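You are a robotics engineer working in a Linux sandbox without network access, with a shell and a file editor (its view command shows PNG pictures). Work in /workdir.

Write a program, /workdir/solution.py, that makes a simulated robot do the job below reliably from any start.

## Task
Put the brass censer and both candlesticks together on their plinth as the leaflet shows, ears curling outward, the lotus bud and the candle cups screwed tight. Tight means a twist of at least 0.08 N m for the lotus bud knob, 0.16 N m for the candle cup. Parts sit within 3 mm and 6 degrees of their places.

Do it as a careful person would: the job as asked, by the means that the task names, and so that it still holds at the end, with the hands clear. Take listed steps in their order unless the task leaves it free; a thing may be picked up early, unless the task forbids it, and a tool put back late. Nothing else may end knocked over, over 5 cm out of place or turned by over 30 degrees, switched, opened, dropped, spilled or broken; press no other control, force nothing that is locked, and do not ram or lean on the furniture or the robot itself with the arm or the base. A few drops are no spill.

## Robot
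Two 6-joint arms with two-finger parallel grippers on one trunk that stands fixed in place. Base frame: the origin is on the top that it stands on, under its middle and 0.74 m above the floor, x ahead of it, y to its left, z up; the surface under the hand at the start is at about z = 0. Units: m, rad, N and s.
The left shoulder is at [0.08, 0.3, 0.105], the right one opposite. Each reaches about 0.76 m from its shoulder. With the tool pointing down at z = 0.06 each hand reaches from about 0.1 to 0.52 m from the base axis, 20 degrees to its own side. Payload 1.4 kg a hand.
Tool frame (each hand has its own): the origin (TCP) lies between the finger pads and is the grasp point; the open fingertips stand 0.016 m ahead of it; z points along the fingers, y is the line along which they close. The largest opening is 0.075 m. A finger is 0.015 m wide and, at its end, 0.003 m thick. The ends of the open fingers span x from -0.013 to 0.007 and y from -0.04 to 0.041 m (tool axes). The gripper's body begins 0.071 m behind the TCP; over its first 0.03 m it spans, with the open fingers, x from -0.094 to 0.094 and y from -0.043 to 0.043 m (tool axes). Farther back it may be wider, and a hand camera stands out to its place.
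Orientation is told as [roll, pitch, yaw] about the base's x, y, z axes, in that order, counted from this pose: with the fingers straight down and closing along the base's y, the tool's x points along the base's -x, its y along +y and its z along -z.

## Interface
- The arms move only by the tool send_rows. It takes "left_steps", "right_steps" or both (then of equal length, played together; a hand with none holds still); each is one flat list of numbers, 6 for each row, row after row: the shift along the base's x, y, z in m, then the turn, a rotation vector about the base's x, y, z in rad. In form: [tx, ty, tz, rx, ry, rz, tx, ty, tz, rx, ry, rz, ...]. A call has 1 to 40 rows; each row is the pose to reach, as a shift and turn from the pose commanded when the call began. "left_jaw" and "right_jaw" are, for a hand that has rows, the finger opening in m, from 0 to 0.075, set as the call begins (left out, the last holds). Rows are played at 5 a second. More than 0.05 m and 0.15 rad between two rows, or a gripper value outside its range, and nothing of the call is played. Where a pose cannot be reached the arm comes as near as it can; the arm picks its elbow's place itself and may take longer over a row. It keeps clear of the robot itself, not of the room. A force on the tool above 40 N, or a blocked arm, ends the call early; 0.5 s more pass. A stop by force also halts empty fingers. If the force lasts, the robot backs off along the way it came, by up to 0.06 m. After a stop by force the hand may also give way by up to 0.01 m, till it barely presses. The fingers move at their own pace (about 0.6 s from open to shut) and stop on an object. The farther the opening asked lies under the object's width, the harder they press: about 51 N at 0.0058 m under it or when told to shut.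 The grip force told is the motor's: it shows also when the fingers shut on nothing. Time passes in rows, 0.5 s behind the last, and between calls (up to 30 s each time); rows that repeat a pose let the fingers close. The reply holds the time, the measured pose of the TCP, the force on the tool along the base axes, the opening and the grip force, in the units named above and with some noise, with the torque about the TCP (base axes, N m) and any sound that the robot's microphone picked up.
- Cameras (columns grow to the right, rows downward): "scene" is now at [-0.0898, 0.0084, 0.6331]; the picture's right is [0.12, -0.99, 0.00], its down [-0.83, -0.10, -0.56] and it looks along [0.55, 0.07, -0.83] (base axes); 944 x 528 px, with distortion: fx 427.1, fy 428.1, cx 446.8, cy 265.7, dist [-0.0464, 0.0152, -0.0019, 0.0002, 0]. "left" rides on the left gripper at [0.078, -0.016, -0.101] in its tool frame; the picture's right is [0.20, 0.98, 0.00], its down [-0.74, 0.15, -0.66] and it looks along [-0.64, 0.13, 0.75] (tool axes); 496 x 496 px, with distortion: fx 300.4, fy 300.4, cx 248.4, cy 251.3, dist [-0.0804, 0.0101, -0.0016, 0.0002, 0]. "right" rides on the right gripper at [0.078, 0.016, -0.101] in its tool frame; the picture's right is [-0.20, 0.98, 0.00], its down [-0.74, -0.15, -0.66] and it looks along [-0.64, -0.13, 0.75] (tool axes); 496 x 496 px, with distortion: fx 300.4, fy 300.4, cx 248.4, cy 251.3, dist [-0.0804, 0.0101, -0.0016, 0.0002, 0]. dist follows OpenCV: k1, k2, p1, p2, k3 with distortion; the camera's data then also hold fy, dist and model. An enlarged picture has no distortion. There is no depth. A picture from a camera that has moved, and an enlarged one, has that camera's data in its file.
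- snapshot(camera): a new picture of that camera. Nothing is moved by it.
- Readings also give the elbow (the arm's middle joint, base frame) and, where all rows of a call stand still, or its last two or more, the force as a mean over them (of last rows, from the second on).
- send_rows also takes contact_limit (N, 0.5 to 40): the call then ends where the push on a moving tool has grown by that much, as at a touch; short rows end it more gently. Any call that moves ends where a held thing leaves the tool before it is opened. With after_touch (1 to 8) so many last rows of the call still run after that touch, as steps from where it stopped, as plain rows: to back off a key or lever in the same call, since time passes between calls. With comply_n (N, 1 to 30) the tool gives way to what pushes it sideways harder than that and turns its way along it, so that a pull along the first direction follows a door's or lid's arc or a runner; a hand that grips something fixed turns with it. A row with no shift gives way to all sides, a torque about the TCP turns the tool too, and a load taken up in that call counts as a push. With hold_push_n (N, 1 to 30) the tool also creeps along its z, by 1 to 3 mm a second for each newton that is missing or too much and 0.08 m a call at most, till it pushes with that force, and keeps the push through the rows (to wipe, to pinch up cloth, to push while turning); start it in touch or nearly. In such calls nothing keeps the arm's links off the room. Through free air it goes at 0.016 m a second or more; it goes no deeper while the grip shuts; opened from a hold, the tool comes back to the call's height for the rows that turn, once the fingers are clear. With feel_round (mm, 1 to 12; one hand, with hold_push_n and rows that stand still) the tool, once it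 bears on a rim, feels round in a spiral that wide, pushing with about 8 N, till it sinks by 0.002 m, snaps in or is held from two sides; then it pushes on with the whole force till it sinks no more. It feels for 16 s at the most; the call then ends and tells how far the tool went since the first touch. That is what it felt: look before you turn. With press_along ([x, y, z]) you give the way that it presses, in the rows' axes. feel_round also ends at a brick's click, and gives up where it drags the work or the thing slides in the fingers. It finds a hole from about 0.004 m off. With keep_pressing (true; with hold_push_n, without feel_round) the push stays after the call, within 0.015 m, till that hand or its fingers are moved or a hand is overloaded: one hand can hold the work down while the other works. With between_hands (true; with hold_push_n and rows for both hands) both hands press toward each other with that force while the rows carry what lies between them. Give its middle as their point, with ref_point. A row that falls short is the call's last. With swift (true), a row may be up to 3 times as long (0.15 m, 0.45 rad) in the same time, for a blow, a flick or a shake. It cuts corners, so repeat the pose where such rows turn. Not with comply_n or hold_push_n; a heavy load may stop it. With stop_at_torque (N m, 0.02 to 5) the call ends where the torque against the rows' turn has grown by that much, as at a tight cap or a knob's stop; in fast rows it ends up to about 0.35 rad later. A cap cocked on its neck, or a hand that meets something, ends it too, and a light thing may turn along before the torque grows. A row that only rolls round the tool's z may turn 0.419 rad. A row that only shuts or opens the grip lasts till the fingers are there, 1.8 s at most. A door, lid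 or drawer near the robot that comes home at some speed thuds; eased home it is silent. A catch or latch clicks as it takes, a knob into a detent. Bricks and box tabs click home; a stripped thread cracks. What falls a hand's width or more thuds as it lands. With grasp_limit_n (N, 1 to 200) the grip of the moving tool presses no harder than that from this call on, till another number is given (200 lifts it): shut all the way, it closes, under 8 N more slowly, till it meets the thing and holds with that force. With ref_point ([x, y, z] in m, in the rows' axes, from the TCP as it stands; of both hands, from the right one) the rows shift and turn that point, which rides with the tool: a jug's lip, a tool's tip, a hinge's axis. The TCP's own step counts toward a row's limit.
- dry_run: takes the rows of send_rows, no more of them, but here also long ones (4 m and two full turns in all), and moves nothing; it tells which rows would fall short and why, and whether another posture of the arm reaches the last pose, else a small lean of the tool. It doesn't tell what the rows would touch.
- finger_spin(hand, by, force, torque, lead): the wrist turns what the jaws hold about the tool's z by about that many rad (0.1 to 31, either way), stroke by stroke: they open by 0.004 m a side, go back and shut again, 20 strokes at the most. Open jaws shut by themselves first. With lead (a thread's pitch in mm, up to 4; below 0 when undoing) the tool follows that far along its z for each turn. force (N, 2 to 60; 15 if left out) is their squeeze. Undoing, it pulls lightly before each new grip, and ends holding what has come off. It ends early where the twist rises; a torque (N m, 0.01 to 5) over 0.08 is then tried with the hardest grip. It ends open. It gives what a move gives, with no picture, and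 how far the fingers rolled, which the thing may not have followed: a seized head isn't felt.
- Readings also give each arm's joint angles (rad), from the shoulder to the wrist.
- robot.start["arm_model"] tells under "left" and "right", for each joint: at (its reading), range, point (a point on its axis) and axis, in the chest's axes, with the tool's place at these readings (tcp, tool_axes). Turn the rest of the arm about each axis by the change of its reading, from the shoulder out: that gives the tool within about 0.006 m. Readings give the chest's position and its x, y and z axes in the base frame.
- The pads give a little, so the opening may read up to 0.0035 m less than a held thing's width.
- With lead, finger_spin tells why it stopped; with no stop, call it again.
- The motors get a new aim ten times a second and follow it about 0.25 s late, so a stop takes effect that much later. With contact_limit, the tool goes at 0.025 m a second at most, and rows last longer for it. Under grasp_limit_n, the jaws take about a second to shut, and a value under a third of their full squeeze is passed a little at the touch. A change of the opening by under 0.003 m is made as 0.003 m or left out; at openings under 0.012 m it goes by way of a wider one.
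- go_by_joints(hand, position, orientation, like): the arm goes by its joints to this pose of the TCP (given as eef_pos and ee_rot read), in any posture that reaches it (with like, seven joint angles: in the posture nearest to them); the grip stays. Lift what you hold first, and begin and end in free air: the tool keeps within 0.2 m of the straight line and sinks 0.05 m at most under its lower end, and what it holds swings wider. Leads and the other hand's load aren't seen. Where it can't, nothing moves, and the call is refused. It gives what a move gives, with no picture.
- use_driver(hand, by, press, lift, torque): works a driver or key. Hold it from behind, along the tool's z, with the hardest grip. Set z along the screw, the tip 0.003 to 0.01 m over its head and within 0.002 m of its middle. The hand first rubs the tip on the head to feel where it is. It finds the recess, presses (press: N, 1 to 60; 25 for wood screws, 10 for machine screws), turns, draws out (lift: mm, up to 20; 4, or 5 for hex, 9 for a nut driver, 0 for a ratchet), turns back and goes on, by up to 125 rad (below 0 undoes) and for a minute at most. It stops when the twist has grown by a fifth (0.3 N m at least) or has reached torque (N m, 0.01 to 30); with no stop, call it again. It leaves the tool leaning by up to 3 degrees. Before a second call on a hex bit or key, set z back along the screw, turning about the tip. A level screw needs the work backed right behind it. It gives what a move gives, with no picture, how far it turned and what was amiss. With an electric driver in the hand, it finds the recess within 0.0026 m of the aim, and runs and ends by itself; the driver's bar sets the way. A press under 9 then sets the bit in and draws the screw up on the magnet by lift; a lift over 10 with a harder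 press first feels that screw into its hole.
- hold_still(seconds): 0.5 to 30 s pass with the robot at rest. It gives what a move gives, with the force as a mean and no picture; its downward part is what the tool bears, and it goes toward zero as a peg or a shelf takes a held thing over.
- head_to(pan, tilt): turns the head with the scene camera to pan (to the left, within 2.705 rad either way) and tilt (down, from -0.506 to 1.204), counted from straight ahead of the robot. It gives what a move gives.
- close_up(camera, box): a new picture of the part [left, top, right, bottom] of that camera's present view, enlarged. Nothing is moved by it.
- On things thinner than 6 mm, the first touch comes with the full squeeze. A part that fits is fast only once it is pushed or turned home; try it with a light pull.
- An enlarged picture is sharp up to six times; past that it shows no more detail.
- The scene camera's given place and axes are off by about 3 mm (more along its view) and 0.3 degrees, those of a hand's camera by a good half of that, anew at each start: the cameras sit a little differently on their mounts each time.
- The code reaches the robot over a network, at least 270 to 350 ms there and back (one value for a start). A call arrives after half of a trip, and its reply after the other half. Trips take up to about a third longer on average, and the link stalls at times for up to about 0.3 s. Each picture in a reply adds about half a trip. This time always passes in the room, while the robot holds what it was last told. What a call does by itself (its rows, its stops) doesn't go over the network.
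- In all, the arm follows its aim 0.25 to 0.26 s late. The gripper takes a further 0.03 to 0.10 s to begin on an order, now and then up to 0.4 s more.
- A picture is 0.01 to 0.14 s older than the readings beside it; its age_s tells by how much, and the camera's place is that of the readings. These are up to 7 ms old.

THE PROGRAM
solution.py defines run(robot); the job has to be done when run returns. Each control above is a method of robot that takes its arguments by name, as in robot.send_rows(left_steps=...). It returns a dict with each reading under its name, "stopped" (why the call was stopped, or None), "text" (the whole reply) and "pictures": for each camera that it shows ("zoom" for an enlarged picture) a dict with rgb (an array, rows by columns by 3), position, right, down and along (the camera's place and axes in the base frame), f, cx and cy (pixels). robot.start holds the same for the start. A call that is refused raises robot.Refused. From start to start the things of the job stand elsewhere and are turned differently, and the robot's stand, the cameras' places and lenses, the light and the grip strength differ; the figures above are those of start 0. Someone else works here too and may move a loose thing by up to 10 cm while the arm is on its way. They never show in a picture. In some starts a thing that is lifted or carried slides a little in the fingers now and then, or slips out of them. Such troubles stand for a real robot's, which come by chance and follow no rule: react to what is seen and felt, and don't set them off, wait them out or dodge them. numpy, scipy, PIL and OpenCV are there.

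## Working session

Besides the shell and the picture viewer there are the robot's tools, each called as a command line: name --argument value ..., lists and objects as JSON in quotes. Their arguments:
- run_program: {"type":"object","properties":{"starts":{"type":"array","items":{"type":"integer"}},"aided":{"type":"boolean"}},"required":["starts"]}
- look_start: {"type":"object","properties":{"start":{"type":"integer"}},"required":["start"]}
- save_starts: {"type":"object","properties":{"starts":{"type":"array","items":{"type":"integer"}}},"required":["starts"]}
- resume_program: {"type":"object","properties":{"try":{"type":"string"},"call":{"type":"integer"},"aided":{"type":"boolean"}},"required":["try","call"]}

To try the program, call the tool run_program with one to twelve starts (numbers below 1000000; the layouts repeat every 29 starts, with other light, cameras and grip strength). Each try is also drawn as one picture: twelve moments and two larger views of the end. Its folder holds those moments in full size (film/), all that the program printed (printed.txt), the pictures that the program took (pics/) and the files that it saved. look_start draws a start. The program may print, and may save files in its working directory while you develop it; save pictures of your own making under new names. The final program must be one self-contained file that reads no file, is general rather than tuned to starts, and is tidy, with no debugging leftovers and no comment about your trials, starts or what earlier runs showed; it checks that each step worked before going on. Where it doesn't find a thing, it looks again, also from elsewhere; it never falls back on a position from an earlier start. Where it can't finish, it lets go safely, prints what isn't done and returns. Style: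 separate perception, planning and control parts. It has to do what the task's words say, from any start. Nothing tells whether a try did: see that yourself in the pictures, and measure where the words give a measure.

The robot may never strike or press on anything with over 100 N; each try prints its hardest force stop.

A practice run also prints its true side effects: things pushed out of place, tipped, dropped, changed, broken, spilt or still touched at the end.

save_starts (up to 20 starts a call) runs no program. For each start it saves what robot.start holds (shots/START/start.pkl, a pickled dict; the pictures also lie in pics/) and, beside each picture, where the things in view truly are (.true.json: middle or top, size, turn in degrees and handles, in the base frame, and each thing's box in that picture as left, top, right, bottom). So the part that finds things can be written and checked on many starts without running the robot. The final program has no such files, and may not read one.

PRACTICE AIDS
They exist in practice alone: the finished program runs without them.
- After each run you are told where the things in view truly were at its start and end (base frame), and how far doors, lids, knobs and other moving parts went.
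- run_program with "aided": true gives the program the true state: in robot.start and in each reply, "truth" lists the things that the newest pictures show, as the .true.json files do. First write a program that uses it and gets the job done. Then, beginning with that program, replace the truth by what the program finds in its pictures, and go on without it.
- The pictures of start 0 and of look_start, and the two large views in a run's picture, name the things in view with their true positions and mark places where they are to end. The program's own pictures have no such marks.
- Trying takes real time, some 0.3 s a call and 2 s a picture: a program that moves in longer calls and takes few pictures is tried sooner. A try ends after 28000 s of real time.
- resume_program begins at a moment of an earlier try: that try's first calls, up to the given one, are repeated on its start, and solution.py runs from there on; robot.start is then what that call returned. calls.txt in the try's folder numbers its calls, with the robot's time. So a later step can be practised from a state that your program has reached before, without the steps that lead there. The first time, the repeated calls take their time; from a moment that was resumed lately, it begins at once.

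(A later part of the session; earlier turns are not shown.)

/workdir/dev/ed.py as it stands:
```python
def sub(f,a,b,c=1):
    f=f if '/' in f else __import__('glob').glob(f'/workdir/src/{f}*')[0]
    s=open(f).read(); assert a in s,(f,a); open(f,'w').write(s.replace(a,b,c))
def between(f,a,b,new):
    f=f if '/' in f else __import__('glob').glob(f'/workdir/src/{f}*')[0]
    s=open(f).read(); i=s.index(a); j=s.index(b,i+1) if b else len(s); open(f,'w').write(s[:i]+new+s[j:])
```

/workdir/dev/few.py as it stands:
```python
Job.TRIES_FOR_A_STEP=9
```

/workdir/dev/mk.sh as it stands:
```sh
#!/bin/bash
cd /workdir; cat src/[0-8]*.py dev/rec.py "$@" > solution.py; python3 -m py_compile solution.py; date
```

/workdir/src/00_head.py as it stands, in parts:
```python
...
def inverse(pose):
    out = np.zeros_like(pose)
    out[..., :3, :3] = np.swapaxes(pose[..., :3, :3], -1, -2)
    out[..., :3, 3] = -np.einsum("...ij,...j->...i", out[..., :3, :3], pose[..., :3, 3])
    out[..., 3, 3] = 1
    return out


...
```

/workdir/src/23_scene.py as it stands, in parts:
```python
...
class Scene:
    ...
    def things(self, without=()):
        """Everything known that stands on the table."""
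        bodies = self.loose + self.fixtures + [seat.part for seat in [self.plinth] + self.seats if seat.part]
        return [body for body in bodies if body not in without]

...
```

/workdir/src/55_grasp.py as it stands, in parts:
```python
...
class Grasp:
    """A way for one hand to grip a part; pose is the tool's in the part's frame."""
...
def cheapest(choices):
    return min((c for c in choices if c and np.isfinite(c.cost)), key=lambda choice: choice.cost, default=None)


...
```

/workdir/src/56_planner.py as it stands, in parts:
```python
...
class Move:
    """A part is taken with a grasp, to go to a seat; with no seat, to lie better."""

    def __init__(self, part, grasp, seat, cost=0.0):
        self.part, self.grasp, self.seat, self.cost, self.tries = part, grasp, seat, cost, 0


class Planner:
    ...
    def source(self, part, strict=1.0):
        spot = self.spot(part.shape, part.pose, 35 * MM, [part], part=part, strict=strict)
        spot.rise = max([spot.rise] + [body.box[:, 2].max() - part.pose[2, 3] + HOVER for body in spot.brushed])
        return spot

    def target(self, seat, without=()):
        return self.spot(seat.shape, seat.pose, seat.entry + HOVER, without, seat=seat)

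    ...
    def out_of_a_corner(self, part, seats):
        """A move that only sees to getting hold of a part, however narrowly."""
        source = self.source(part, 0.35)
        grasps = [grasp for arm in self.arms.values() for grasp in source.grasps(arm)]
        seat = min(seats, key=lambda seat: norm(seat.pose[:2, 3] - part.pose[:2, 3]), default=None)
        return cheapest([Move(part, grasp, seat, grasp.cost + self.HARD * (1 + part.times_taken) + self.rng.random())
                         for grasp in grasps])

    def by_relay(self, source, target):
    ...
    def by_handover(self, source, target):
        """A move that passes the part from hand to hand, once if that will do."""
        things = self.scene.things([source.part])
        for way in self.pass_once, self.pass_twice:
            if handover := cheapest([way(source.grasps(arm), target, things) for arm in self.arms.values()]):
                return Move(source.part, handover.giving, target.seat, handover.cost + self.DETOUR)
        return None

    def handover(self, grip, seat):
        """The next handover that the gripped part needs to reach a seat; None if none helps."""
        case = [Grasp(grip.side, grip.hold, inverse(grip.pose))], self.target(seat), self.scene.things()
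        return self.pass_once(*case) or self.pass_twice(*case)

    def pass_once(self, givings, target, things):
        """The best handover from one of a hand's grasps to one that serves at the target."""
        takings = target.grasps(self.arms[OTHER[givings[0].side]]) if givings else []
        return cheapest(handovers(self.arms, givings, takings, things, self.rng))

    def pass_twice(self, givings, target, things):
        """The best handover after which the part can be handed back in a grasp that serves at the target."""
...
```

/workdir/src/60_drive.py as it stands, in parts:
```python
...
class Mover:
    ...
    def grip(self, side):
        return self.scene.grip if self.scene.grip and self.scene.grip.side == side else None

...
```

```bash
cd /workdir && cat > /tmp/e.py <<'EOF'
exec(open('dev/ed.py').read())
sub('56','''        return cheapest([Move(part, grasp, seat, grasp.cost + self.HARD * (1 + part.times_taken) + self.rng.random())
                         for grasp in grasps])
''','''        extra = self.HARD * (1 + part.times_taken + source.snug)
        return cheapest([Move(part, grasp, seat, grasp.cost + extra + self.rng.random()) for grasp in grasps])
''')
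sub('56','''        for way in self.pass_once, self.pass_twice:
            if handover''','''        for way in self.pass_once, self.pass_twice, self.pass_twice:
            if handover''')
sub('56','''        """The next handover that the gripped part needs to reach a seat; None if none helps."""
        case = [Grasp(grip.side, grip.hold, inverse(grip.pose))], self.target(seat), self.scene.things()
        return self.pass_once(*case) or self.pass_twice(*case)
''','''        """The next handover that the gripped part needs to reach a seat; None if repeated draws find none."""
        case = [Grasp(grip.side, grip.hold, inverse(grip.pose))], self.target(seat), self.scene.things()
        return next(filter(None, (way(*case) for way in [self.pass_once] * 3 + [self.pass_twice] * 4)), None)
''')
sub('56','''with no seat, to lie better."""''','''with no seat, to a place where it lies better."""''')
EOF
python3 /tmp/e.py; dev/mk.sh dev/few.py; (timeout 570 python3 dev/plan_test.py 11 25 > /tmp/pt_a.txt 2>&1 &) ; timeout 570 python3 dev/plan_test.py 27 21 > /tmp/pt_b.txt 2>&1; sleep 10; cat /tmp/pt_a.txt /tmp/pt_b.txt | sort -n
```

```text
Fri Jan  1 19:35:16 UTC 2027
11 bud? ear:r0/1>l90h3/10>r45h5/7 cup:l45/1[r135][r75] cup:r23/4[r105][r75] 23s
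21 bud:r90/1!HAND!HAND!HAND!HAND[l120][l75](45s) cup:l38/1[l120][l75] cup? 63s
25 bud:r112/2>l45h0/5[r120][r75] ear:r38/1>l128h0/9>r45h5/6 cup:l38/1[r135][r75] cup? 22s
27 bud:l112/4>r52h0/4[l120][l75](7s) ear:r23/2>l120h0/11>r45h2/9(6s) cup:l38/1[l135][l75] cup? 30s
```

run_program --starts '[1,2,13,10,19,11,21,27,33,35]' --aided true

```text
start 1: the program ran to its end; ended at 2435 s after 1352 calls; force stops 0; side effects: none; picture: runs/025_start1/film.png
truly, at the start (base frame, m): altar plinth middle [0.283, -0.154, 0.013], turned -76.0 degrees; censer stand middle [0.455, -0.142, 0.028], turned -59.0 degrees; censer bowl middle [0.249, 0.156, 0.038], turned 103.0 degrees; censer ear middle [0.267, -0.422, 0.048], turned -94.0 degrees; censer ear middle [0.312, -0.425, 0.048], turned -94.0 degrees; censer lid middle [0.142, -0.41, 0.022], turned -168.0 degrees; candlestick foot middle [0.444, 0.252, 0.074], turned 80.0 degrees; fluted stem middle [0.18, 0.286, 0.025], turned -172.0 degrees; drip pan middle [0.394, 0.129, 0.008], turned 65.0 degrees; plain neck middle [0.518, 0.143, 0.019], turned 166.0 degrees; candlestick foot middle [0.455, -0.249, 0.074], turned -95.0 degrees; fluted stem middle [0.161, -0.622, 0.025], turned 150.0 degrees; drip pan middle [0.42, -0.472, 0.008], turned -30.0 degrees; plain neck middle [0.328, -0.568, 0.019], turned 159.0 degrees; lotus bud knob middle [0.167, -0.512, 0.013], turned -56.0 degrees; candle cup middle [0.26, 0.266, 0.017], turned 31.0 degrees
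truly, at the end (base frame, m): altar plinth middle [0.283, -0.154, 0.013], turned -76.0 degrees; censer stand middle [0.282, -0.154, 0.048], turned -77.0 degrees; censer bowl middle [0.282, -0.154, 0.103], turned 103.0 degrees; censer ear middle [0.297, -0.219, 0.139], turned -77.0 degrees; censer ear middle [0.268, -0.089, 0.139], turned 103.0 degrees; censer lid middle [0.283, -0.155, 0.155], turned 19.0 degrees; candlestick foot middle [0.25, -0.025, 0.094], turned -56.0 degrees; fluted stem middle [0.313, -0.281, 0.081], turned 74.0 degrees; drip pan middle [0.313, -0.281, 0.114], turned -5.0 degrees; plain neck middle [0.25, -0.025, 0.141], turned 59.0 degrees; candlestick foot middle [0.313, -0.281, 0.094], turned -180.0 degrees; fluted stem middle [0.25, -0.025, 0.081], turned -121.0 degrees; drip pan middle [0.25, -0.025, 0.114], turned -60.0 degrees; plain neck middle [0.313, -0.281, 0.141], turned 150.0 degrees; lotus bud knob middle [0.283, -0.155, 0.188], turned -24.0 degrees; candle cup middle [0.25, -0.025, 0.177], turned -46.0 degrees
The censer and both candlesticks are assembled on the plinth.

start 2: the program ran to its end; ended at 2906 s after 1650 calls; force stops 0; side effects: none; picture: runs/025_start2/film.png
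truly, at the start (base frame, m): altar plinth middle [0.321, 0.36, 0.013], turned 7.0 degrees; censer stand middle [0.318, 0.138, 0.028], turned 127.0 degrees; censer bowl middle [0.294, 0.562, 0.038], turned -7.0 degrees; censer ear middle [0.166, 0.056, 0.048], turned -92.0 degrees; censer ear middle [0.211, 0.054, 0.048], turned -92.0 degrees; censer lid middle [0.197, -0.166, 0.022], turned 82.0 degrees; candlestick foot middle [0.459, 0.669, 0.074], turned 95.0 degrees; fluted stem middle [0.139, 0.638, 0.025], turned 72.0 degrees; drip pan middle [0.511, 0.563, 0.008], turned -171.0 degrees; plain neck middle [0.125, 0.468, 0.019], turned -67.0 degrees; candlestick foot middle [0.462, 0.129, 0.074], turned -99.0 degrees; fluted stem middle [0.159, 0.134, 0.025], turned -6.0 degrees; drip pan middle [0.593, -0.068, 0.008], turned -56.0 degrees; plain neck middle [0.339, -0.08, 0.019], turned 103.0 degrees; lotus bud knob middle [0.426, 0.058, 0.013], turned -92.0 degrees; candle cup middle [0.203, 0.778, 0.017], turned 53.0 degrees
truly, at the end (base frame, m): altar plinth middle [0.321, 0.36, 0.013], turned 7.0 degrees; censer stand middle [0.32, 0.361, 0.048], turned -174.0 degrees; censer bowl middle [0.32, 0.361, 0.103], turned 5.0 degrees; censer ear middle [0.386, 0.367, 0.139], turned 5.0 degrees; censer ear middle [0.254, 0.355, 0.139], turned -175.0 degrees; censer lid middle [0.319, 0.362, 0.155], turned 92.0 degrees; candlestick foot middle [0.451, 0.376, 0.094], turned -78.0 degrees; fluted stem middle [0.451, 0.376, 0.081], turned -159.0 degrees; drip pan middle [0.19, 0.346, 0.114], turned 121.0 degrees; plain neck middle [0.19, 0.346, 0.141], turned -132.0 degrees; candlestick foot middle [0.189, 0.346, 0.094], turned -167.0 degrees; fluted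 stem middle [0.189, 0.346, 0.081], turned -56.0 degrees; drip pan middle [0.451, 0.376, 0.114], turned -121.0 degrees; plain neck middle [0.451, 0.376, 0.141], turned 23.0 degrees; lotus bud knob middle [0.319, 0.362, 0.188], turned 112.0 degrees; candle cup middle [0.451, 0.376, 0.177], turned -143.0 degrees
The censer and both candlesticks are assembled on the plinth.

start 13: the program ran to its end; ended at 2286 s after 1224 calls; force stops 0; side effects: none; picture: runs/025_start13/film.png
truly, at the start (base frame, m): altar plinth middle [0.3, -0.053, 0.013], turned 76.0 degrees; censer stand middle [0.465, -0.11, 0.028], turned 23.0 degrees; censer bowl middle [0.218, 0.271, 0.038], turned -8.0 degrees; censer ear middle [0.252, -0.297, 0.048], turned -91.0 degrees; censer ear middle [0.297, -0.298, 0.048], turned -91.0 degrees; censer lid middle [0.573, -0.348, 0.022], turned 28.0 degrees; candlestick foot middle [0.612, 0.319, 0.074], turned -20.0 degrees; drip pan middle [0.415, 0.256, 0.008], turned 55.0 degrees; plain neck middle [0.325, 0.244, 0.019], turned 117.0 degrees; candlestick foot middle [0.369, -0.292, 0.074], turned 91.0 degrees; drip pan middle [0.46, -0.241, 0.008], turned -95.0 degrees; plain neck middle [0.109, -0.172, 0.019], turned -44.0 degrees; lotus bud knob middle [0.166, -0.303, 0.012], turned -122.0 degrees; candle cup middle [0.41, 0.382, 0.017], turned -29.0 degrees; candle cup middle [0.134, -0.524, 0.017], turned 40.0 degrees; ear block middle [0.275, -0.287, 0.013], turned -91.0 degrees
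truly, at the end (base frame, m): altar plinth middle [0.3, -0.053, 0.013], turned 76.0 degrees; censer stand middle [0.299, -0.054, 0.048], turned 76.0 degrees; censer bowl middle [0.299, -0.054, 0.103], turned -105.0 degrees; censer ear middle [0.281, -0.118, 0.139], turned -105.0 degrees; censer ear middle [0.317, 0.01, 0.139], turned 75.0 degrees; censer lid middle [0.3, -0.055, 0.155], turned -40.0 degrees; candlestick foot middle [0.331, 0.076, 0.094], turned -3.0 degrees; fluted stem middle [0.331, 0.076, 0.081], turned 143.0 degrees; drip pan middle [0.331, 0.076, 0.114], turned -50.0 degrees; plain neck middle [0.269, -0.181, 0.141], turned 12.0 degrees; candlestick foot middle [0.269, -0.182, 0.094], turned 32.0 degrees; fluted stem middle [0.269, -0.181, 0.081], turned 127.0 degrees; drip pan middle [0.269, -0.181, 0.114], turned -155.0 degrees; plain neck middle [0.331, 0.076, 0.141], turned -57.0 degrees; lotus bud knob middle [0.3, -0.055, 0.188], turned -7.0 degrees; candle cup middle [0.331, 0.076, 0.177], turned -96.0 degrees
The censer and both candlesticks are assembled on the plinth.

start 10: the program ran to its end; ended at 2201 s after 1177 calls; force stops 0; side effects: none; picture: runs/025_start10/film.png
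truly, at the start (base frame, m): altar plinth middle [0.26, 0.081, 0.013], turned -87.0 degrees; censer stand middle [0.44, 0.09, 0.028], turned 180.0 degrees; censer bowl middle [0.449, 0.582, 0.038], turned -62.0 degrees; censer ear middle [0.275, -0.218, 0.048], turned -127.0 degrees; censer ear middle [0.311, -0.246, 0.048], turned -127.0 degrees; censer lid middle [0.149, -0.23, 0.022], turned -70.0 degrees; candlestick foot middle [0.402, 0.227, 0.074], turned 50.0 degrees; fluted stem middle [0.268, 0.388, 0.025], turned -138.0 degrees; drip pan middle [0.55, 0.346, 0.008], turned 58.0 degrees; plain neck middle [0.348, 0.482, 0.019], turned -8.0 degrees; candlestick foot middle [0.38, 0.009, 0.074], turned -175.0 degrees; fluted stem middle [0.32, -0.367, 0.025], turned -66.0 degrees; drip pan middle [0.394, -0.106, 0.008], turned 105.0 degrees; plain neck middle [0.398, -0.388, 0.019], turned -40.0 degrees; lotus bud knob middle [0.115, -0.109, 0.013], turned -26.0 degrees; candle cup middle [0.398, 0.422, 0.017], turned 58.0 degrees
truly, at the end (base frame, m): altar plinth middle [0.26, 0.081, 0.013], turned -87.0 degrees; censer stand middle [0.26, 0.081, 0.048], turned 92.0 degrees; censer bowl middle [0.26, 0.081, 0.103], turned -91.0 degrees; censer ear middle [0.263, 0.147, 0.139], turned 89.0 degrees; censer ear middle [0.259, 0.014, 0.139], turned -91.0 degrees; censer lid middle [0.26, 0.08, 0.155], turned -84.0 degrees; candlestick foot middle [0.253, 0.212, 0.094], turned 108.0 degrees; fluted stem middle [0.254, 0.212, 0.081], turned 54.0 degrees; drip pan middle [0.254, 0.212, 0.114], turned -20.0 degrees; plain neck middle [0.254, 0.212, 0.141], turned -148.0 degrees; candlestick foot middle [0.267, -0.052, 0.094], turned -38.0 degrees;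 fluted stem middle [0.267, -0.052, 0.081], turned -61.0 degrees; drip pan middle [0.267, -0.052, 0.114], turned 63.0 degrees; plain neck middle [0.267, -0.052, 0.141], turned -36.0 degrees; lotus bud knob middle [0.26, 0.08, 0.188], turned -137.0 degrees; candle cup middle [0.253, 0.212, 0.177], turned -49.0 degrees
The censer and both candlesticks are assembled on the plinth.

start 19: the program ran to its end; ended at 2817 s after 1484 calls; force stops 0; side effects: none; picture: runs/025_start19/film.png
truly, at the start (base frame, m): altar plinth middle [0.287, -0.131, 0.013], turned -90.0 degrees; censer stand middle [0.103, -0.168, 0.028], turned -37.0 degrees; censer bowl middle [0.217, 0.195, 0.038], turned -156.0 degrees; censer ear middle [0.26, -0.397, 0.048], turned -79.0 degrees; censer ear middle [0.304, -0.389, 0.048], turned -79.0 degrees; censer lid middle [0.342, -0.505, 0.022], turned 92.0 degrees; candlestick foot middle [0.556, 0.125, 0.074], turned 20.0 degrees; fluted stem middle [0.215, 0.317, 0.025], turned -97.0 degrees; drip pan middle [0.435, -0.035, 0.008], turned -74.0 degrees; plain neck middle [0.596, 0.24, 0.019], turned 18.0 degrees; candlestick foot middle [0.388, -0.221, 0.074], turned 88.0 degrees; drip pan middle [0.4, -0.405, 0.008], turned -98.0 degrees; plain neck middle [0.314, -0.59, 0.019], turned 62.0 degrees; lotus bud knob middle [0.153, -0.566, 0.012], turned -158.0 degrees; candle cup middle [0.346, 0.182, 0.017], turned -91.0 degrees; candle cup middle [0.482, -0.435, 0.017], turned 13.0 degrees
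truly, at the end (base frame, m): altar plinth middle [0.287, -0.131, 0.013], turned -90.0 degrees; censer stand middle [0.286, -0.13, 0.048], turned 89.0 degrees; censer bowl middle [0.286, -0.13, 0.103], turned 88.0 degrees; censer ear middle [0.287, -0.064, 0.139], turned 88.0 degrees; censer ear middle [0.284, -0.197, 0.139], turned -92.0 degrees; censer lid middle [0.285, -0.131, 0.155], turned -27.0 degrees; candlestick foot middle [0.287, 0.002, 0.094], turned -87.0 degrees; fluted stem middle [0.285, -0.263, 0.081], turned 47.0 degrees; drip pan middle [0.286, 0.002, 0.114], turned -151.0 degrees; plain neck middle [0.286, 0.002, 0.141], turned -133.0 degrees; candlestick foot middle [0.284, -0.263, 0.094], turned -111.0 degrees; fluted stem middle [0.286, 0.002, 0.081], turned -11.0 degrees; drip pan middle [0.285, -0.263, 0.114], turned 107.0 degrees; plain neck middle [0.285, -0.263, 0.141], turned -65.0 degrees; lotus bud knob middle [0.285, -0.131, 0.188], turned 106.0 degrees; candle cup middle [0.287, 0.002, 0.177], turned -176.0 degrees
The censer and both candlesticks are assembled on the plinth.

start 11: the program ran to its end; ended at 1110 s after 595 calls; force stops 0; side effects: none; picture: runs/025_start11/film.png
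truly, at the start (base frame, m): altar plinth middle [0.251, -0.205, 0.013], turned -95.0 degrees; censer stand middle [0.413, -0.254, 0.028], turned -64.0 degrees; censer bowl middle [0.26, 0.062, 0.038], turned 19.0 degrees; censer ear middle [0.113, -0.456, 0.048], turned -104.0 degrees; censer ear middle [0.156, -0.467, 0.048], turned -104.0 degrees; censer lid middle [0.107, -0.17, 0.022], turned -166.0 degrees; candlestick foot middle [0.393, -0.134, 0.074], turned -107.0 degrees; fluted stem middle [0.259, 0.304, 0.025], turned 153.0 degrees; drip pan middle [0.405, 0.048, 0.008], turned 15.0 degrees; plain neck middle [0.188, 0.246, 0.019], turned 19.0 degrees; candlestick foot middle [0.416, -0.357, 0.074], turned 171.0 degrees; fluted stem middle [0.193, -0.591, 0.025], turned -115.0 degrees; drip pan middle [0.349, -0.584, 0.008], turned 167.0 degrees; plain neck middle [0.008, -0.519, 0.019], turned -132.0 degrees; candle cup middle [0.356, 0.316, 0.017], turned -25.0 degrees; candle cup middle [0.291, -0.43, 0.017], turned 170.0 degrees
truly, at the end (base frame, m): altar plinth middle [0.251, -0.205, 0.013], turned -95.0 degrees; censer stand middle [0.25, -0.204, 0.048], turned -95.0 degrees; censer bowl middle [0.25, -0.204, 0.103], turned -96.0 degrees; censer ear middle [0.257, -0.138, 0.139], turned 84.0 degrees; censer ear middle [0.469, 0.216, 0.005], turned 8.0 degrees; censer lid middle [0.249, -0.204, 0.155], turned 164.0 degrees; candlestick foot middle [0.262, -0.073, 0.094], turned 115.0 degrees; fluted stem middle [0.259, 0.304, 0.025], turned 153.0 degrees; drip pan middle [0.412, 0.041, 0.008], turned 35.0 degrees; plain neck middle [0.188, 0.246, 0.019], turned 19.0 degrees; candlestick foot middle [0.239, -0.336, 0.094], turned 150.0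 degrees; fluted stem middle [0.193, -0.591, 0.025], turned -115.0 degrees; drip pan middle [0.349, -0.584, 0.008], turned 167.0 degrees; plain neck middle [0.008, -0.519, 0.019], turned -132.0 degrees; lotus bud knob middle [0.249, -0.204, 0.188], turned 133.0 degrees; candle cup middle [0.356, 0.316, 0.017], turned -25.0 degrees
Stopped: there is no place to set the censer ear down. Not done: censer ear not in place, fluted stem not in place, fluted stem not in place, drip pan not in place, drip pan not in place, plain neck not in place, plain neck not in place, candle cup not in place, candle cup not in place.

start 21: the program ran to its end; ended at 2109 s after 1140 calls; force stops 0; side effects: none; picture: runs/025_start21/film.png
truly, at the start (base frame, m): altar plinth middle [0.28, 0.05, 0.013], turned -89.0 degrees; censer stand middle [0.409, 0.126, 0.028], turned -154.0 degrees; censer bowl middle [0.296, 0.543, 0.038], turned 128.0 degrees; censer ear middle [0.28, -0.197, 0.048], turned -84.0 degrees; censer ear middle [0.325, -0.193, 0.048], turned -84.0 degrees; censer lid middle [0.134, -0.065, 0.022], turned 145.0 degrees; candlestick foot middle [0.129, 0.101, 0.074], turned -65.0 degrees; fluted stem middle [0.3, 0.428, 0.025], turned -77.0 degrees; drip pan middle [0.429, 0.28, 0.008], turned 97.0 degrees; plain neck middle [0.53, 0.36, 0.019], turned 21.0 degrees; candlestick foot middle [0.461, -0.078, 0.074], turned -173.0 degrees; fluted stem middle [0.384, -0.151, 0.025], turned -105.0 degrees; drip pan middle [0.321, -0.431, 0.008], turned -180.0 degrees; plain neck middle [0.541, -0.152, 0.019], turned -29.0 degrees; lotus bud knob middle [0.165, -0.186, 0.013], turned 178.0 degrees; candle cup middle [0.309, 0.336, 0.017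], turned -164.0 degrees
truly, at the end (base frame, m): altar plinth middle [0.28, 0.05, 0.013], turned -89.0 degrees; censer stand middle [0.28, 0.049, 0.048], turned -90.0 degrees; censer bowl middle [0.28, 0.049, 0.103], turned 87.0 degrees; censer ear middle [0.276, -0.017, 0.139], turned -93.0 degrees; censer ear middle [0.284, 0.116, 0.139], turned 87.0 degrees; censer lid middle [0.28, 0.049, 0.155], turned 58.0 degrees; candlestick foot middle [0.279, 0.182, 0.094], turned 120.0 degrees; fluted stem middle [0.279, 0.182, 0.081], turned -13.0 degrees; drip pan middle [0.279, 0.183, 0.114], turned -154.0 degrees; plain neck middle [0.279, 0.183, 0.141], turned 160.0 degrees; candlestick foot middle [0.282, -0.083, 0.094], turned 35.0 degrees; fluted stem middle [0.282, -0.083, 0.081], turned 175.0 degrees; drip pan middle [0.282, -0.083, 0.114], turned 86.0 degrees; plain neck middle [0.282, -0.083, 0.141], turned 174.0 degrees; lotus bud knob middle [0.28, 0.049, 0.188], turned 61.0 degrees; candle cup middle [0.279, 0.182, 0.177], turned -69.0 degrees
The censer and both candlesticks are assembled on the plinth.

start 27: the program ran to its end; ended at 2150 s after 1166 calls; force stops 0; side effects: none; picture: runs/025_start27/film.png
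truly, at the start (base frame, m): altar plinth middle [0.28, 0.14, 0.013], turned -90.0 degrees; censer stand middle [0.389, 0.374, 0.028], turned -174.0 degrees; censer bowl middle [0.154, 0.428, 0.038], turned 108.0 degrees; censer ear middle [0.133, -0.12, 0.048], turned -55.0 degrees; censer ear middle [0.17, -0.095, 0.048], turned -55.0 degrees; censer lid middle [0.301, -0.098, 0.022], turned -49.0 degrees; candlestick foot middle [0.405, 0.266, 0.074], turned 123.0 degrees; fluted stem middle [0.551, 0.568, 0.025], turned 7.0 degrees; drip pan middle [0.47, 0.483, 0.008], turned -176.0 degrees; plain neck middle [0.28, 0.627, 0.019], turned -53.0 degrees; candlestick foot middle [0.389, 0.091, 0.074], turned -1.0 degrees; fluted stem middle [0.468, -0.182, 0.025], turned 44.0 degrees; drip pan middle [0.431, -0.329, 0.008], turned -41.0 degrees; plain neck middle [0.457, 0.018, 0.019], turned -76.0 degrees; lotus bud knob middle [0.174, 0.126, 0.013], turned -132.0 degrees; candle cup middle [0.307, 0.481, 0.017], turned 9.0 degrees
truly, at the end (base frame, m): altar plinth middle [0.28, 0.14, 0.013], turned -90.0 degrees; censer stand middle [0.278, 0.14, 0.048], turned 90.0 degrees; censer bowl middle [0.278, 0.14, 0.103], turned 88.0 degrees; censer ear middle [0.281, 0.206, 0.139], turned 88.0 degrees; censer ear middle [0.276, 0.074, 0.139], turned -92.0 degrees; censer lid middle [0.278, 0.141, 0.155], turned -91.0 degrees; candlestick foot middle [0.279, 0.271, 0.094], turned 47.0 degrees; fluted stem middle [0.279, 0.271, 0.081], turned -117.0 degrees; drip pan middle [0.279, 0.271, 0.114], turned 61.0 degrees; plain neck middle [0.279, 0.271, 0.141], turned 169.0 degrees; candlestick foot middle [0.281, 0.008, 0.094], turned 77.0 degrees; fluted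 stem middle [0.281, 0.009, 0.081], turned 3.0 degrees; drip pan middle [0.281, 0.008, 0.114], turned -112.0 degrees; plain neck middle [0.281, 0.008, 0.141], turned -178.0 degrees; lotus bud knob middle [0.278, 0.141, 0.188], turned 135.0 degrees; candle cup middle [0.279, 0.271, 0.177], turned -109.0 degrees
The censer and both candlesticks are assembled on the plinth.

start 33: the program ran to its end; ended at 1161 s after 667 calls; force stops 0; side effects: none; picture: runs/025_start33/film.png
truly, at the start (base frame, m): altar plinth middle [0.31, 0.167, 0.013], turned -88.0 degrees; censer stand middle [0.419, 0.175, 0.028], turned -92.0 degrees; censer bowl middle [0.471, 0.605, 0.038], turned 2.0 degrees; censer ear middle [0.246, -0.132, 0.048], turned -100.0 degrees; censer ear middle [0.29, -0.14, 0.048], turned -100.0 degrees; censer lid middle [0.401, -0.083, 0.022], turned -82.0 degrees; candlestick foot middle [0.417, 0.413, 0.074], turned 11.0 degrees; fluted stem middle [0.105, 0.624, 0.025], turned 57.0 degrees; drip pan middle [0.221, 0.446, 0.008], turned -137.0 degrees; plain neck middle [0.261, 0.582, 0.019], turned 97.0 degrees; candlestick foot middle [0.431, 0.061, 0.074], turned -2.0 degrees; fluted stem middle [0.083, -0.085, 0.025], turned -57.0 degrees; drip pan middle [0.3, -0.235, 0.008], turned -105.0 degrees; plain neck middle [0.513, -0.157, 0.019], turned -44.0 degrees; lotus bud knob middle [0.205, -0.339, 0.013], turned -65.0 degrees; candle cup middle [0.2, 0.568, 0.017], turned 109.0 degrees
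truly, at the end (base frame, m): altar plinth middle [0.31, 0.167, 0.013], turned -88.0 degrees; censer stand middle [0.309, 0.168, 0.048], turned -89.0 degrees; censer bowl middle [0.309, 0.167, 0.103], turned -90.0 degrees; censer ear middle [0.309, 0.101, 0.139], turned -90.0 degrees; censer lid middle [0.309, 0.167, 0.155], turned -156.0 degrees; candlestick foot middle [0.307, 0.298, 0.094], turned 12.0 degrees; fluted stem middle [0.105, 0.624, 0.025], turned 57.0 degrees; drip pan middle [0.221, 0.446, 0.008], turned -137.0 degrees; plain neck middle [0.261, 0.582, 0.019], turned 97.0 degrees; candlestick foot middle [0.313, 0.035, 0.094], turned -16.0 degrees; fluted stem middle [0.083, -0.085, 0.025], turned -57.0 degrees; drip pan middle [0.3, -0.235, 0.008], turned -105.0 degrees; plain neck middle [0.513, -0.157, 0.019], turned -44.0 degrees; lotus bud knob middle [0.309, 0.167, 0.188], turned -179.0 degrees; candle cup middle [0.2, 0.568, 0.017], turned 109.0 degrees; candle cup middle [0.609, -0.087, 0.017], turned -5.0 degrees
Stopped: no hand can get at the censer ear. Not done: censer ear not in place, fluted stem not in place, fluted stem not in place, drip pan not in place, drip pan not in place, plain neck not in place, plain neck not in place, candle cup not in place, candle cup not in place.

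start 35: the program ran to its end; ended at 2179 s after 1168 calls; force stops 0; side effects: none; picture: runs/025_start35/film.png
truly, at the start (base frame, m): altar plinth middle [0.292, 0.078, 0.013], turned -89.0 degrees; censer stand middle [0.115, 0.017, 0.028], turned 80.0 degrees; censer bowl middle [0.322, 0.322, 0.038], turned -180.0 degrees; censer ear middle [0.142, -0.184, 0.048], turned -116.0 degrees; censer ear middle [0.183, -0.203, 0.048], turned -116.0 degrees; censer lid middle [0.279, -0.194, 0.022], turned -102.0 degrees; candlestick foot middle [0.408, 0.055, 0.074], turned 46.0 degrees; drip pan middle [0.519, 0.442, 0.008], turned -132.0 degrees; plain neck middle [0.429, 0.493, 0.019], turned -109.0 degrees; candlestick foot middle [0.449, -0.059, 0.074], turned -91.0 degrees; fluted stem middle [0.275, -0.398, 0.025], turned 102.0 degrees; drip pan middle [0.388, -0.24, 0.008], turned 120.0 degrees; plain neck middle [0.39, -0.152, 0.019], turned -29.0 degrees; lotus bud knob middle [0.54, -0.226, 0.013], turned -42.0 degrees; candle cup middle [0.321, 0.555, 0.017], turned -12.0 degrees; candle cup middle [0.339, -0.395, 0.017], turned -25.0 degrees
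truly, at the end (base frame, m): altar plinth middle [0.292, 0.078, 0.013], turned -89.0 degrees; censer stand middle [0.291, 0.079, 0.048], turned 91.0 degrees; censer bowl middle [0.291, 0.079, 0.103], turned 88.0 degrees; censer ear middle [0.289, 0.013, 0.139], turned -92.0 degrees; censer ear middle [0.293, 0.146, 0.139], turned 88.0 degrees; censer lid middle [0.292, 0.078, 0.155], turned -134.0 degrees; candlestick foot middle [0.29, 0.209, 0.094], turned -14.0 degrees; fluted stem middle [0.29, 0.209, 0.081], turned 101.0 degrees; drip pan middle [0.294, -0.054, 0.114], turned -12.0 degrees; plain neck middle [0.29, 0.209, 0.141], turned -141.0 degrees; candlestick foot middle [0.294, -0.053, 0.094], turned -92.0 degrees; fluted stem middle [0.294, -0.053, 0.081], turned 41.0 degrees; drip pan middle [0.29, 0.209, 0.114], turned 33.0 degrees; plain neck middle [0.294, -0.054, 0.141], turned -165.0 degrees; lotus bud knob middle [0.292, 0.078, 0.188], turned 141.0 degrees; candle cup middle [0.29, 0.209, 0.177], turned -143.0 degrees
The censer and both candlesticks are assembled on the plinth.
```

```bash
cd /workdir; ls runs/025_start1 | head -30; cat dev/lg.sh; for s in 1 2 13 10 19 11 21 27 33 35; do echo "== $s"; grep -E "TROUBLE|STOPPED|SET DOWN|HANDOVER|END" runs/025_start$s/log.txt | grep -v "torque against" | cut -c1-150; done
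```

```text
calls.txt
ck_1008.pkl
ck_1023.pkl
ck_1050.pkl
ck_1065.pkl
ck_1100.pkl
ck_115.pkl
ck_1200.pkl
ck_1215.pkl
ck_1241.pkl
ck_1348.pkl
ck_146.pkl
ck_160.pkl
ck_184.pkl
ck_199.pkl
ck_222.pkl
ck_236.pkl
ck_259.pkl
ck_273.pkl
ck_372.pkl
ck_386.pkl
ck_396.pkl
ck_419.pkl
ck_420.pkl
ck_433.pkl
ck_445.pkl
ck_459.pkl
ck_484.pkl
ck_612.pkl
ck_629.pkl
#!/bin/bash
# lg.sh RUN [from to] [pattern]
f=/workdir/runs/$1/log.txt
if [ -z "$2" ]; then grep -E 'MOVE|TROUBLE|SEAT|STOPPED|says|LEAFLET|HANDOVER|SET DOWN|STROKE|END' $f | grep -v "every row is in reach" | cut -c1-${W:-170}
else awk -F'[][ ]' -v a=$2 -v b=$3 '$2>=a && $2<=b' $f | grep -E "${4:-.}" | grep -v "CHECKPOINT\|every row is in reach" | sed 's/  */ /g; s/\[ /[/g' | cut -c1-${W:-230}; fi
== 1
[386 543s] SET DOWN [0.126 0.077 0.01 ]
[386 543s] TROUBLE the right arm has no clear way
[386 543s] SET DOWN [0.118 0.073 0.01 ]
[386 543s] TROUBLE the right arm has no clear way
[396 568s] SET DOWN [0.126 0.077 0.01 ]
[396 568s] TROUBLE the right arm has no clear way
[406 586s] SET DOWN [0.126 0.077 0.01 ]
[420 622s] TROUBLE the left arm has no clear way
[596 1022s] send_rows STOPPED stopped in row 3 (right hand): the torque grew by the amount asked; the commanded pose is now the measured one ['stopped
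[600 1028s] send_rows STOPPED stopped in row 2 (right hand): the torque grew by the amount asked; the commanded pose is now the measured one ['stopped
[649 1118s] TROUBLE the right arm cannot follow its way
[650 1127s] SET DOWN [0.19 0.1  0.  ]
[659 1148s] TROUBLE the censer ear has shifted in the fingers
[670 1161s] SET DOWN [0.19 0.1  0.  ]
[683 1186s] TROUBLE the censer ear is not where it was
[1184 2054s] send_rows STOPPED stopped in row 7 (left hand): the torque grew by the amount asked; the commanded pose is now the measured one ['stopped
[1188 2062s] send_rows STOPPED stopped in row 5 (left hand): the torque grew by the amount asked; the commanded pose is now the measured one ['stopped
[1332 2391s] send_rows STOPPED stopped in row 4 (right hand): the torque grew by the amount asked; the commanded pose is now the measured one ['stoppe
[1336 2397s] send_rows STOPPED stopped in row 3 (right hand): the torque grew by the amount asked; the commanded pose is now the measured one ['stoppe
[1352 2434s] END [] cpu 197.980782088
== 2
[498 895s] send_rows STOPPED stopped in row 6 (left hand): the torque grew by the amount asked; the commanded pose is now the measured one ['stopped i
[502 902s] send_rows STOPPED stopped in row 3 (left hand): the torque grew by the amount asked; the commanded pose is now the measured one ['stopped i
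[570 1020s] HANDOVER 4.3 0 [ 0.261 -0.106  0.311]
[586 1048s] HANDOVER 2.7 2 [ 0.328 -0.044  0.288]
[703 1248s] HANDOVER 5.1 1 [0.399 0.03  0.329]
[720 1276s] HANDOVER 3.6 0 [ 0.277 -0.     0.352]
[849 1507s] TROUBLE the plain neck is not where it was
[1073 1966s] send_rows STOPPED stopped in row 4 (left hand): the torque grew by the amount asked; the commanded pose is now the measured one ['stopped
[1077 1973s] send_rows STOPPED stopped in row 4 (left hand): the torque grew by the amount asked; the commanded pose is now the measured one ['stopped
[1196 2165s] TROUBLE the candle cup does not go into its seat
[1355 2343s] TROUBLE the left arm was stopped: out of reach
[1366 2354s] HANDOVER 12.8 1 [0.356 0.006 0.32 ]
[1382 2390s] HANDOVER 8.6 0 [0.354 0.006 0.284]
[1388 2409s] TROUBLE the left arm was stopped: out of reach
[1388 2409s] HANDOVER 9.0 0 [ 0.255 -0.025  0.283]
[1394 2427s] TROUBLE the left arm was stopped: out of reach
[1402 2437s] HANDOVER 8.1 0 [0.286 0.065 0.322]
[1627 2859s] send_rows STOPPED stopped in row 15 (left hand): the torque grew by the amount asked; the commanded pose is now the measured one ['stoppe
[1631 2866s] send_rows STOPPED stopped in row 3 (left hand): the torque grew by the amount asked; the commanded pose is now the measured one ['stopped
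[1635 2873s] send_rows STOPPED stopped in row 3 (left hand): the torque grew by the amount asked; the commanded pose is now the measured one ['stopped
[1650 2905s] END [] cpu 270.634812599
== 13
[251 404s] TROUBLE the censer bowl cannot be made out in the hand
[260 425s] TROUBLE the censer bowl cannot be made out in the hand
[351 571s] SET DOWN [0.187 0.044 0.01 ]
[517 960s] send_rows STOPPED stopped in row 3 (right hand): the torque grew by the amount asked; the commanded pose is now the measured one ['stopped 
[521 967s] send_rows STOPPED stopped in row 3 (right hand): the torque grew by the amount asked; the commanded pose is now the measured one ['stopped 
[554 1026s] HANDOVER 4.6 0 [ 0.256 -0.006  0.305]
[569 1060s] HANDOVER 4.5 2 [ 0.233 -0.003  0.28 ]
[585 1093s] HANDOVER 4.7 0 [ 0.361 -0.078  0.328]
[601 1129s] HANDOVER 3.9 1 [0.231 0.    0.301]
[623 1170s] TROUBLE things have been moved
[933 1652s] TROUBLE the candle cup is not where it was
[1066 1931s] send_rows STOPPED stopped in row 10 (left hand): the torque grew by the amount asked; the commanded pose is now the measured one ['stoppe
[1070 1938s] send_rows STOPPED stopped in row 3 (left hand): the torque grew by the amount asked; the commanded pose is now the measured one ['stopped
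[1201 2235s] send_rows STOPPED stopped in row 25 (right hand): the torque grew by the amount asked; the commanded pose is now the measured one ['stopp
[1205 2243s] send_rows STOPPED stopped in row 3 (right hand): the torque grew by the amount asked; the commanded pose is now the measured one ['stoppe
[1209 2250s] send_rows STOPPED stopped in row 3 (right hand): the torque grew by the amount asked; the commanded pose is now the measured one ['stoppe
[1224 2285s] END [] cpu 181.503219505
== 10
[302 490s] HANDOVER 7.9 0 [ 0.237 -0.131  0.294]
[458 864s] send_rows STOPPED stopped in row 4 (left hand): the torque grew by the amount asked; the commanded pose is now the measured one ['stopped i
[462 871s] send_rows STOPPED stopped in row 3 (left hand): the torque grew by the amount asked; the commanded pose is now the measured one ['stopped i
[561 1017s] HANDOVER 6.8 3 [ 0.387 -0.061  0.242]
[1000 1789s] send_rows STOPPED stopped in row 27 (right hand): the torque grew by the amount asked; the commanded pose is now the measured one ['stopp
[1004 1798s] send_rows STOPPED stopped in row 3 (right hand): the torque grew by the amount asked; the commanded pose is now the measured one ['stoppe
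[1008 1804s] send_rows STOPPED stopped in row 3 (right hand): the torque grew by the amount asked; the commanded pose is now the measured one ['stoppe
[1153 2148s] send_rows STOPPED stopped in row 23 (left hand): the torque grew by the amount asked; the commanded pose is now the measured one ['stoppe
[1157 2156s] send_rows STOPPED stopped in row 3 (left hand): the torque grew by the amount asked; the commanded pose is now the measured one ['stopped
[1161 2163s] send_rows STOPPED stopped in row 3 (left hand): the torque grew by the amount asked; the commanded pose is now the measured one ['stopped
[1177 2200s] END [] cpu 143.53417049
== 19
[258 485s] TROUBLE no censer stand is to be seen
[341 667s] TROUBLE no censer stand is to be seen
[434 854s] TROUBLE no censer stand is to be seen
[839 1612s] send_rows STOPPED stopped in row 3 (right hand): the torque grew by the amount asked; the commanded pose is now the measured one ['stopped
[843 1618s] send_rows STOPPED stopped in row 3 (right hand): the torque grew by the amount asked; the commanded pose is now the measured one ['stopped
[1312 2420s] send_rows STOPPED stopped in row 3 (left hand): the torque grew by the amount asked; the commanded pose is now the measured one ['stopped
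[1316 2426s] send_rows STOPPED stopped in row 3 (left hand): the torque grew by the amount asked; the commanded pose is now the measured one ['stopped
[1464 2770s] send_rows STOPPED stopped in row 2 (right hand): the torque grew by the amount asked; the commanded pose is now the measured one ['stoppe
[1468 2777s] send_rows STOPPED stopped in row 3 (right hand): the torque grew by the amount asked; the commanded pose is now the measured one ['stoppe
[1484 2816s] END [] cpu 189.57202474
== 11
[303 470s] SET DOWN [0.242 0.067 0.01 ]
[464 848s] send_rows STOPPED stopped in row 3 (right hand): the torque grew by the amount asked; the commanded pose is now the measured one ['stopped 
[468 854s] send_rows STOPPED stopped in row 2 (right hand): the torque grew by the amount asked; the commanded pose is now the measured one ['stopped 
[536 971s] HANDOVER 8.3 0 [0.351 0.082 0.313]
[552 1002s] HANDOVER 7.5 5 [ 0.233 -0.029  0.235]
[561 1027s] TROUBLE the fingers have not shut on the censer ear
[564 1032s] TROUBLE there is no place to set the censer ear down
[571 1044s] TROUBLE there is no place to set the censer ear down
[578 1057s] TROUBLE there is no place to set the censer ear down
[585 1070s] TROUBLE there is no place to set the censer ear down
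[592 1082s] TROUBLE there is no place to set the censer ear down
[593 1101s] send_rows STOPPED stopped in row 11 (left hand): the held thing left the tool; the commanded pose is now the measured one ['heard: thud', 
[595 1110s] END ['censer ear not in place', 'fluted stem not in place', 'fluted stem not in place', 'drip pan not in place', 'drip pan not in place', 
== 21
[453 814s] send_rows STOPPED stopped in row 3 (left hand): the torque grew by the amount asked; the commanded pose is now the measured one ['stopped i
[457 821s] send_rows STOPPED stopped in row 3 (left hand): the torque grew by the amount asked; the commanded pose is now the measured one ['stopped i
[577 1004s] send_rows STOPPED stopped in row 6 (right hand): the held thing left the tool; the commanded pose is now the measured one ['stopped in row
[578 1005s] TROUBLE the fluted stem slipped out of the fingers
[959 1693s] send_rows STOPPED stopped in row 3 (right hand): the torque grew by the amount asked; the commanded pose is now the measured one ['stopped
[963 1700s] send_rows STOPPED stopped in row 3 (right hand): the torque grew by the amount asked; the commanded pose is now the measured one ['stopped
[1120 2064s] send_rows STOPPED stopped in row 3 (left hand): the torque grew by the amount asked; the commanded pose is now the measured one ['stopped
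[1124 2071s] send_rows STOPPED stopped in row 3 (left hand): the torque grew by the amount asked; the commanded pose is now the measured one ['stopped
[1140 2109s] END [] cpu 113.23375356
== 27
[324 492s] SET DOWN [0.162 0.007 0.01 ]
[477 862s] send_rows STOPPED stopped in row 6 (left hand): the torque grew by the amount asked; the commanded pose is now the measured one ['stopped i
[481 868s] send_rows STOPPED stopped in row 3 (left hand): the torque grew by the amount asked; the commanded pose is now the measured one ['stopped i
[485 876s] send_rows STOPPED stopped in row 4 (left hand): the torque grew by the amount asked; the commanded pose is now the measured one ['stopped i
[547 968s] HANDOVER 9.5 0 [ 0.317 -0.02   0.28 ]
[562 994s] HANDOVER 8.3 2 [ 0.294 -0.016  0.238]
[990 1750s] send_rows STOPPED stopped in row 27 (left hand): the torque grew by the amount asked; the commanded pose is now the measured one ['stopped
[994 1759s] send_rows STOPPED stopped in row 4 (left hand): the torque grew by the amount asked; the commanded pose is now the measured one ['stopped 
[998 1765s] send_rows STOPPED stopped in row 3 (left hand): the torque grew by the amount asked; the commanded pose is now the measured one ['stopped 
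[1142 2099s] send_rows STOPPED stopped in row 12 (left hand): the torque grew by the amount asked; the commanded pose is now the measured one ['stoppe
[1146 2106s] send_rows STOPPED stopped in row 4 (left hand): the torque grew by the amount asked; the commanded pose is now the measured one ['stopped
[1150 2113s] send_rows STOPPED stopped in row 3 (left hand): the torque grew by the amount asked; the commanded pose is now the measured one ['stopped
[1166 2150s] END [] cpu 136.146819366
== 33
[314 480s] HANDOVER 4.3 0 [0.289 0.031 0.286]
[468 844s] send_rows STOPPED stopped in row 4 (left hand): the torque grew by the amount asked; the commanded pose is now the measured one ['stopped i
[472 850s] send_rows STOPPED stopped in row 3 (left hand): the torque grew by the amount asked; the commanded pose is now the measured one ['stopped i
[476 856s] send_rows STOPPED stopped in row 3 (left hand): the torque grew by the amount asked; the commanded pose is now the measured one ['stopped i
[544 955s] HANDOVER 8.5 0 [ 0.36  -0.027  0.325]
[548 968s] send_rows STOPPED stopped in row 1 (left hand): the held thing left the tool; the commanded pose is now the measured one ['stopped in row 1
[549 969s] TROUBLE the right arm was stopped: stopped in row 1 (left hand): the held thing left the tool; the commanded pose is now the measured one
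[549 969s] HANDOVER 8.3 0 [0.424 0.025 0.275]
[550 978s] TROUBLE the censer ear slipped out of the fingers
[616 1098s] TROUBLE no hand can get at the censer ear
[629 1116s] TROUBLE no hand can get at the censer ear
[641 1130s] TROUBLE no hand can get at the censer ear
[654 1145s] TROUBLE no hand can get at the censer ear
[666 1159s] TROUBLE no hand can get at the censer ear
[667 1161s] END ['censer ear not in place', 'fluted stem not in place', 'fluted stem not in place', 'drip pan not in place', 'drip pan not in place', 
== 35
[302 463s] SET DOWN [0.163 0.012 0.01 ]
[466 852s] send_rows STOPPED stopped in row 3 (left hand): the torque grew by the amount asked; the commanded pose is now the measured one ['stopped i
[470 858s] send_rows STOPPED stopped in row 3 (left hand): the torque grew by the amount asked; the commanded pose is now the measured one ['stopped i
[474 865s] send_rows STOPPED stopped in row 4 (left hand): the torque grew by the amount asked; the commanded pose is now the measured one ['stopped i
[542 966s] HANDOVER 5.6 0 [0.245 0.055 0.333]
[557 994s] HANDOVER 3.1 2 [ 0.34 -0.06  0.29]
[818 1420s] send_rows STOPPED stopped in row 6 (left hand): the held thing left the tool; the commanded pose is now the measured one ['stopped in row 
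[819 1421s] TROUBLE the plain neck slipped out of the fingers
[869 1504s] TROUBLE the candle cup is not where it was
[998 1790s] send_rows STOPPED stopped in row 3 (right hand): the torque grew by the amount asked; the commanded pose is now the measured one ['stopped
[1006 1815s] send_rows STOPPED stopped in row 3 (right hand): the torque grew by the amount asked; the commanded pose is now the measured one ['stoppe
[1010 1821s] send_rows STOPPED stopped in row 3 (right hand): the torque grew by the amount asked; the commanded pose is now the measured one ['stoppe
[1149 2134s] send_rows STOPPED stopped in row 9 (left hand): the torque grew by the amount asked; the commanded pose is now the measured one ['stopped
[1153 2141s] send_rows STOPPED stopped in row 3 (left hand): the torque grew by the amount asked; the commanded pose is now the measured one ['stopped
[1168 2178s] END [] cpu 145.292572152
```

```bash
cd /workdir && cat dev/sl.sh; W=200 dev/lg.sh 025_start11 505 595 | head -120
```

```text
#!/bin/bash
# short log: sl.sh RUN from to [pattern]
W=400 /workdir/dev/lg.sh $1 $2 $3 "${4:-.}" | grep -v "scan \|settle" | sed 's/ [0-9]*s\]/]/; s/\. / /g; s/\.\]/]/g; s/-0 /0 /g; s/-0\]/0]/g; s/(True, array(//' | cut -c1-${W:-175}
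[506 928s] settle [0.7 -0.3 3.5 -0.1 -0.1 0. ]
[507 929s] settle [1.2 0.3 2.3 0.1 -0.2 -0.1]
[508 930s] settle [-0.1 -0.6 2.2 -0.1 0. -0.1]
[511 930s] grip r ear [1.3 0.9 -1.2 0.3 -0.3 0.1] 0.71 12:0.86,31:0.87,61:0.59 ERR[2.3 -0. -0.3] | stack [1.1 0.4 -0. 0. -0. 0. ] 0.80 172:0.74,111:0.83,116:0.84 cam[-0.4 -0.2 -0. ] cam[0.8 0.4 -0.9]
[511 930s] miss [0.1 -0.1 1. 0.2 -0.3 -0. ] 0.0074
[512 934s] down 15 [0.2 -0.3 -1.2 -0. -0.1 0. ]
[513 935s] home [0.1 -0.4 1.1 0.3 -0.5 -0.1] [0.5, 0.8, 3.5]
[519 940s] inspect r ear [-0.2 0.3 0.2 -1.6 0.6 -0.2] 0.81 54:0.82,96:0.78,103:0.83 ERR[0.7 -0.2 -1.5] | stack [-0.3 -0.5 -0.1 0. -0. 0.2] 0.78 156:0.80,71:0.80,134:0.74 cam[-0. -0.1 -0.2] cam[0.1 -0.
[519 940s] inspect r ear [-0.7 0.3 0.7 -1.8 1.1 0.4] 0.82 55:0.80,98:0.82,101:0.83 ERR[0.4 -0.1 -1.1] | stack [-0.3 -0.4 -0. 0. -0. 0.2] 0.78 158:0.80,68:0.80,134:0.76 cam[-0. -0.1 -0.2] cam[0. -0.1 -
[519 940s] SEAT censer ear [0.9 0.2 1.7] 1.7
[519 940s] MOVE censer ear [0.159 -0.454 0.005] right 2 15 1.3 (True, array([0.245, -0.257, 0.095]))
[522 958s] scan scene [(' bud', 0.54, 0.61, 0.36)]
[523 958s] scan right [(' ear', 1.0, 0.71, 0.21)]
[524 958s] blob right [0.117 -0.448 0.02 ] 0.011 None
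[527 963s] locate r ear [2.1 -0.7 -0. -0.1 -0. -0.3] 0.76 179:0.76 ERR[0.7 -2. -1. ] cam[-0.3 0.1 0. ]
[530 967s] at grasp [0.2 -0.1 1. 0. 0. -0.2]
[531 969s] shut 0.0091 56.2
[534 971s] tenon [[0.0, 0.0, 0.0], [1.0, 0.99, 0.01]]
[534 971s] lifted [0.2 -0.1 -0.2 -0. -0.1 -0.1] 0.0091
[536 971s] grip r ear [1.4 -0. -0.3 0.6 0.2 -2. ] 0.74 190:0.74 ERR[-0.9 -2.4 -1.7] cam[0. -0. 0.]
[536 971s] HANDOVER 8.3 0 [0.351 0.082 0.313]
[539 982s] grip r ear [-0.9 0.2 0.5 0.7 -0. 0.4] 0.80 109:0.75,191:0.82 ERR[0.8 1.7 0.6] cam[-0.4 -0.2 -0.8]
[541 988s] offered r ear [-0.6 -0.6 -0.9 0.2 0.1 -0.1] 0.76 117:0.76 ERR[0.2 1.1 -0.3] cam[0.3 0.3 0.5]
[544 993s] at grasp [0.9 0.6 -0.2 0.1 0.1 0. ]
[545 995s] shut 0.0074 55.9
[552 1002s] grip r ear [0.4 0.4 0.9 -1. -1.2 0. ] 0.82 80:0.79,104:0.83,174:0.83 ERR[0.4 0.9 0.5] cam[-0.1 0. -0.3] cam[0.1 -0.1 0.1]
[552 1002s] HANDOVER 7.5 5 [0.233 -0.029 0.235]
[556 1013s] grip r ear [0.7 -0.9 1.2 0.3 -1. 0.8] 0.82 102:0.80,70:0.86 ERR[1.1 0. 0.6] cam[0.2 -1.1 -0.2]
[558 1022s] offered r ear [0.6 -0.3 -0.9 -0.1 0.4 -0.4] 0.73 114:0.73 ERR[1.8 0.1 0. ] cam[-0.3 0.2 0.5]
[560 1025s] at grasp [1.3 -2.2 2.3 0.5 -0.1 -0.4]
[561 1027s] shut 0.0 42.5
[561 1027s] TROUBLE the fingers have not shut on the censer ear
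[564 1032s] TROUBLE there is no place to set the censer ear down
[567 1039s] scan scene []
[569 1041s] scan scene []
[571 1044s] scan scene [('neck', 1.0, 0.75, 0.23)]
[571 1044s] TROUBLE there is no place to set the censer ear down
[574 1051s] scan scene []
[576 1054s] scan scene []
[578 1057s] scan scene [('neck', 1.0, 0.74, 0.24)]
[578 1057s] TROUBLE there is no place to set the censer ear down
[581 1064s] scan scene []
[583 1067s] scan scene []
[585 1070s] scan scene [('neck', 1.0, 0.74, 0.24)]
[585 1070s] TROUBLE there is no place to set the censer ear down
[588 1077s] scan scene []
[590 1079s] scan scene []
[592 1082s] scan scene [('neck', 1.0, 0.74, 0.21)]
[592 1082s] TROUBLE there is no place to set the censer ear down
[593 1101s] send_rows STOPPED stopped in row 11 (left hand): the held thing left the tool; the commanded pose is now the measured one ['heard: thud', 'stopped in row 11 (left hand): the held thing lef
[595 1110s] END ['censer ear not in place', 'fluted stem not in place', 'fluted stem not in place', 'drip pan not in place', 'drip pan not in place', 'plain neck not in place', 'plain neck not in plac
```

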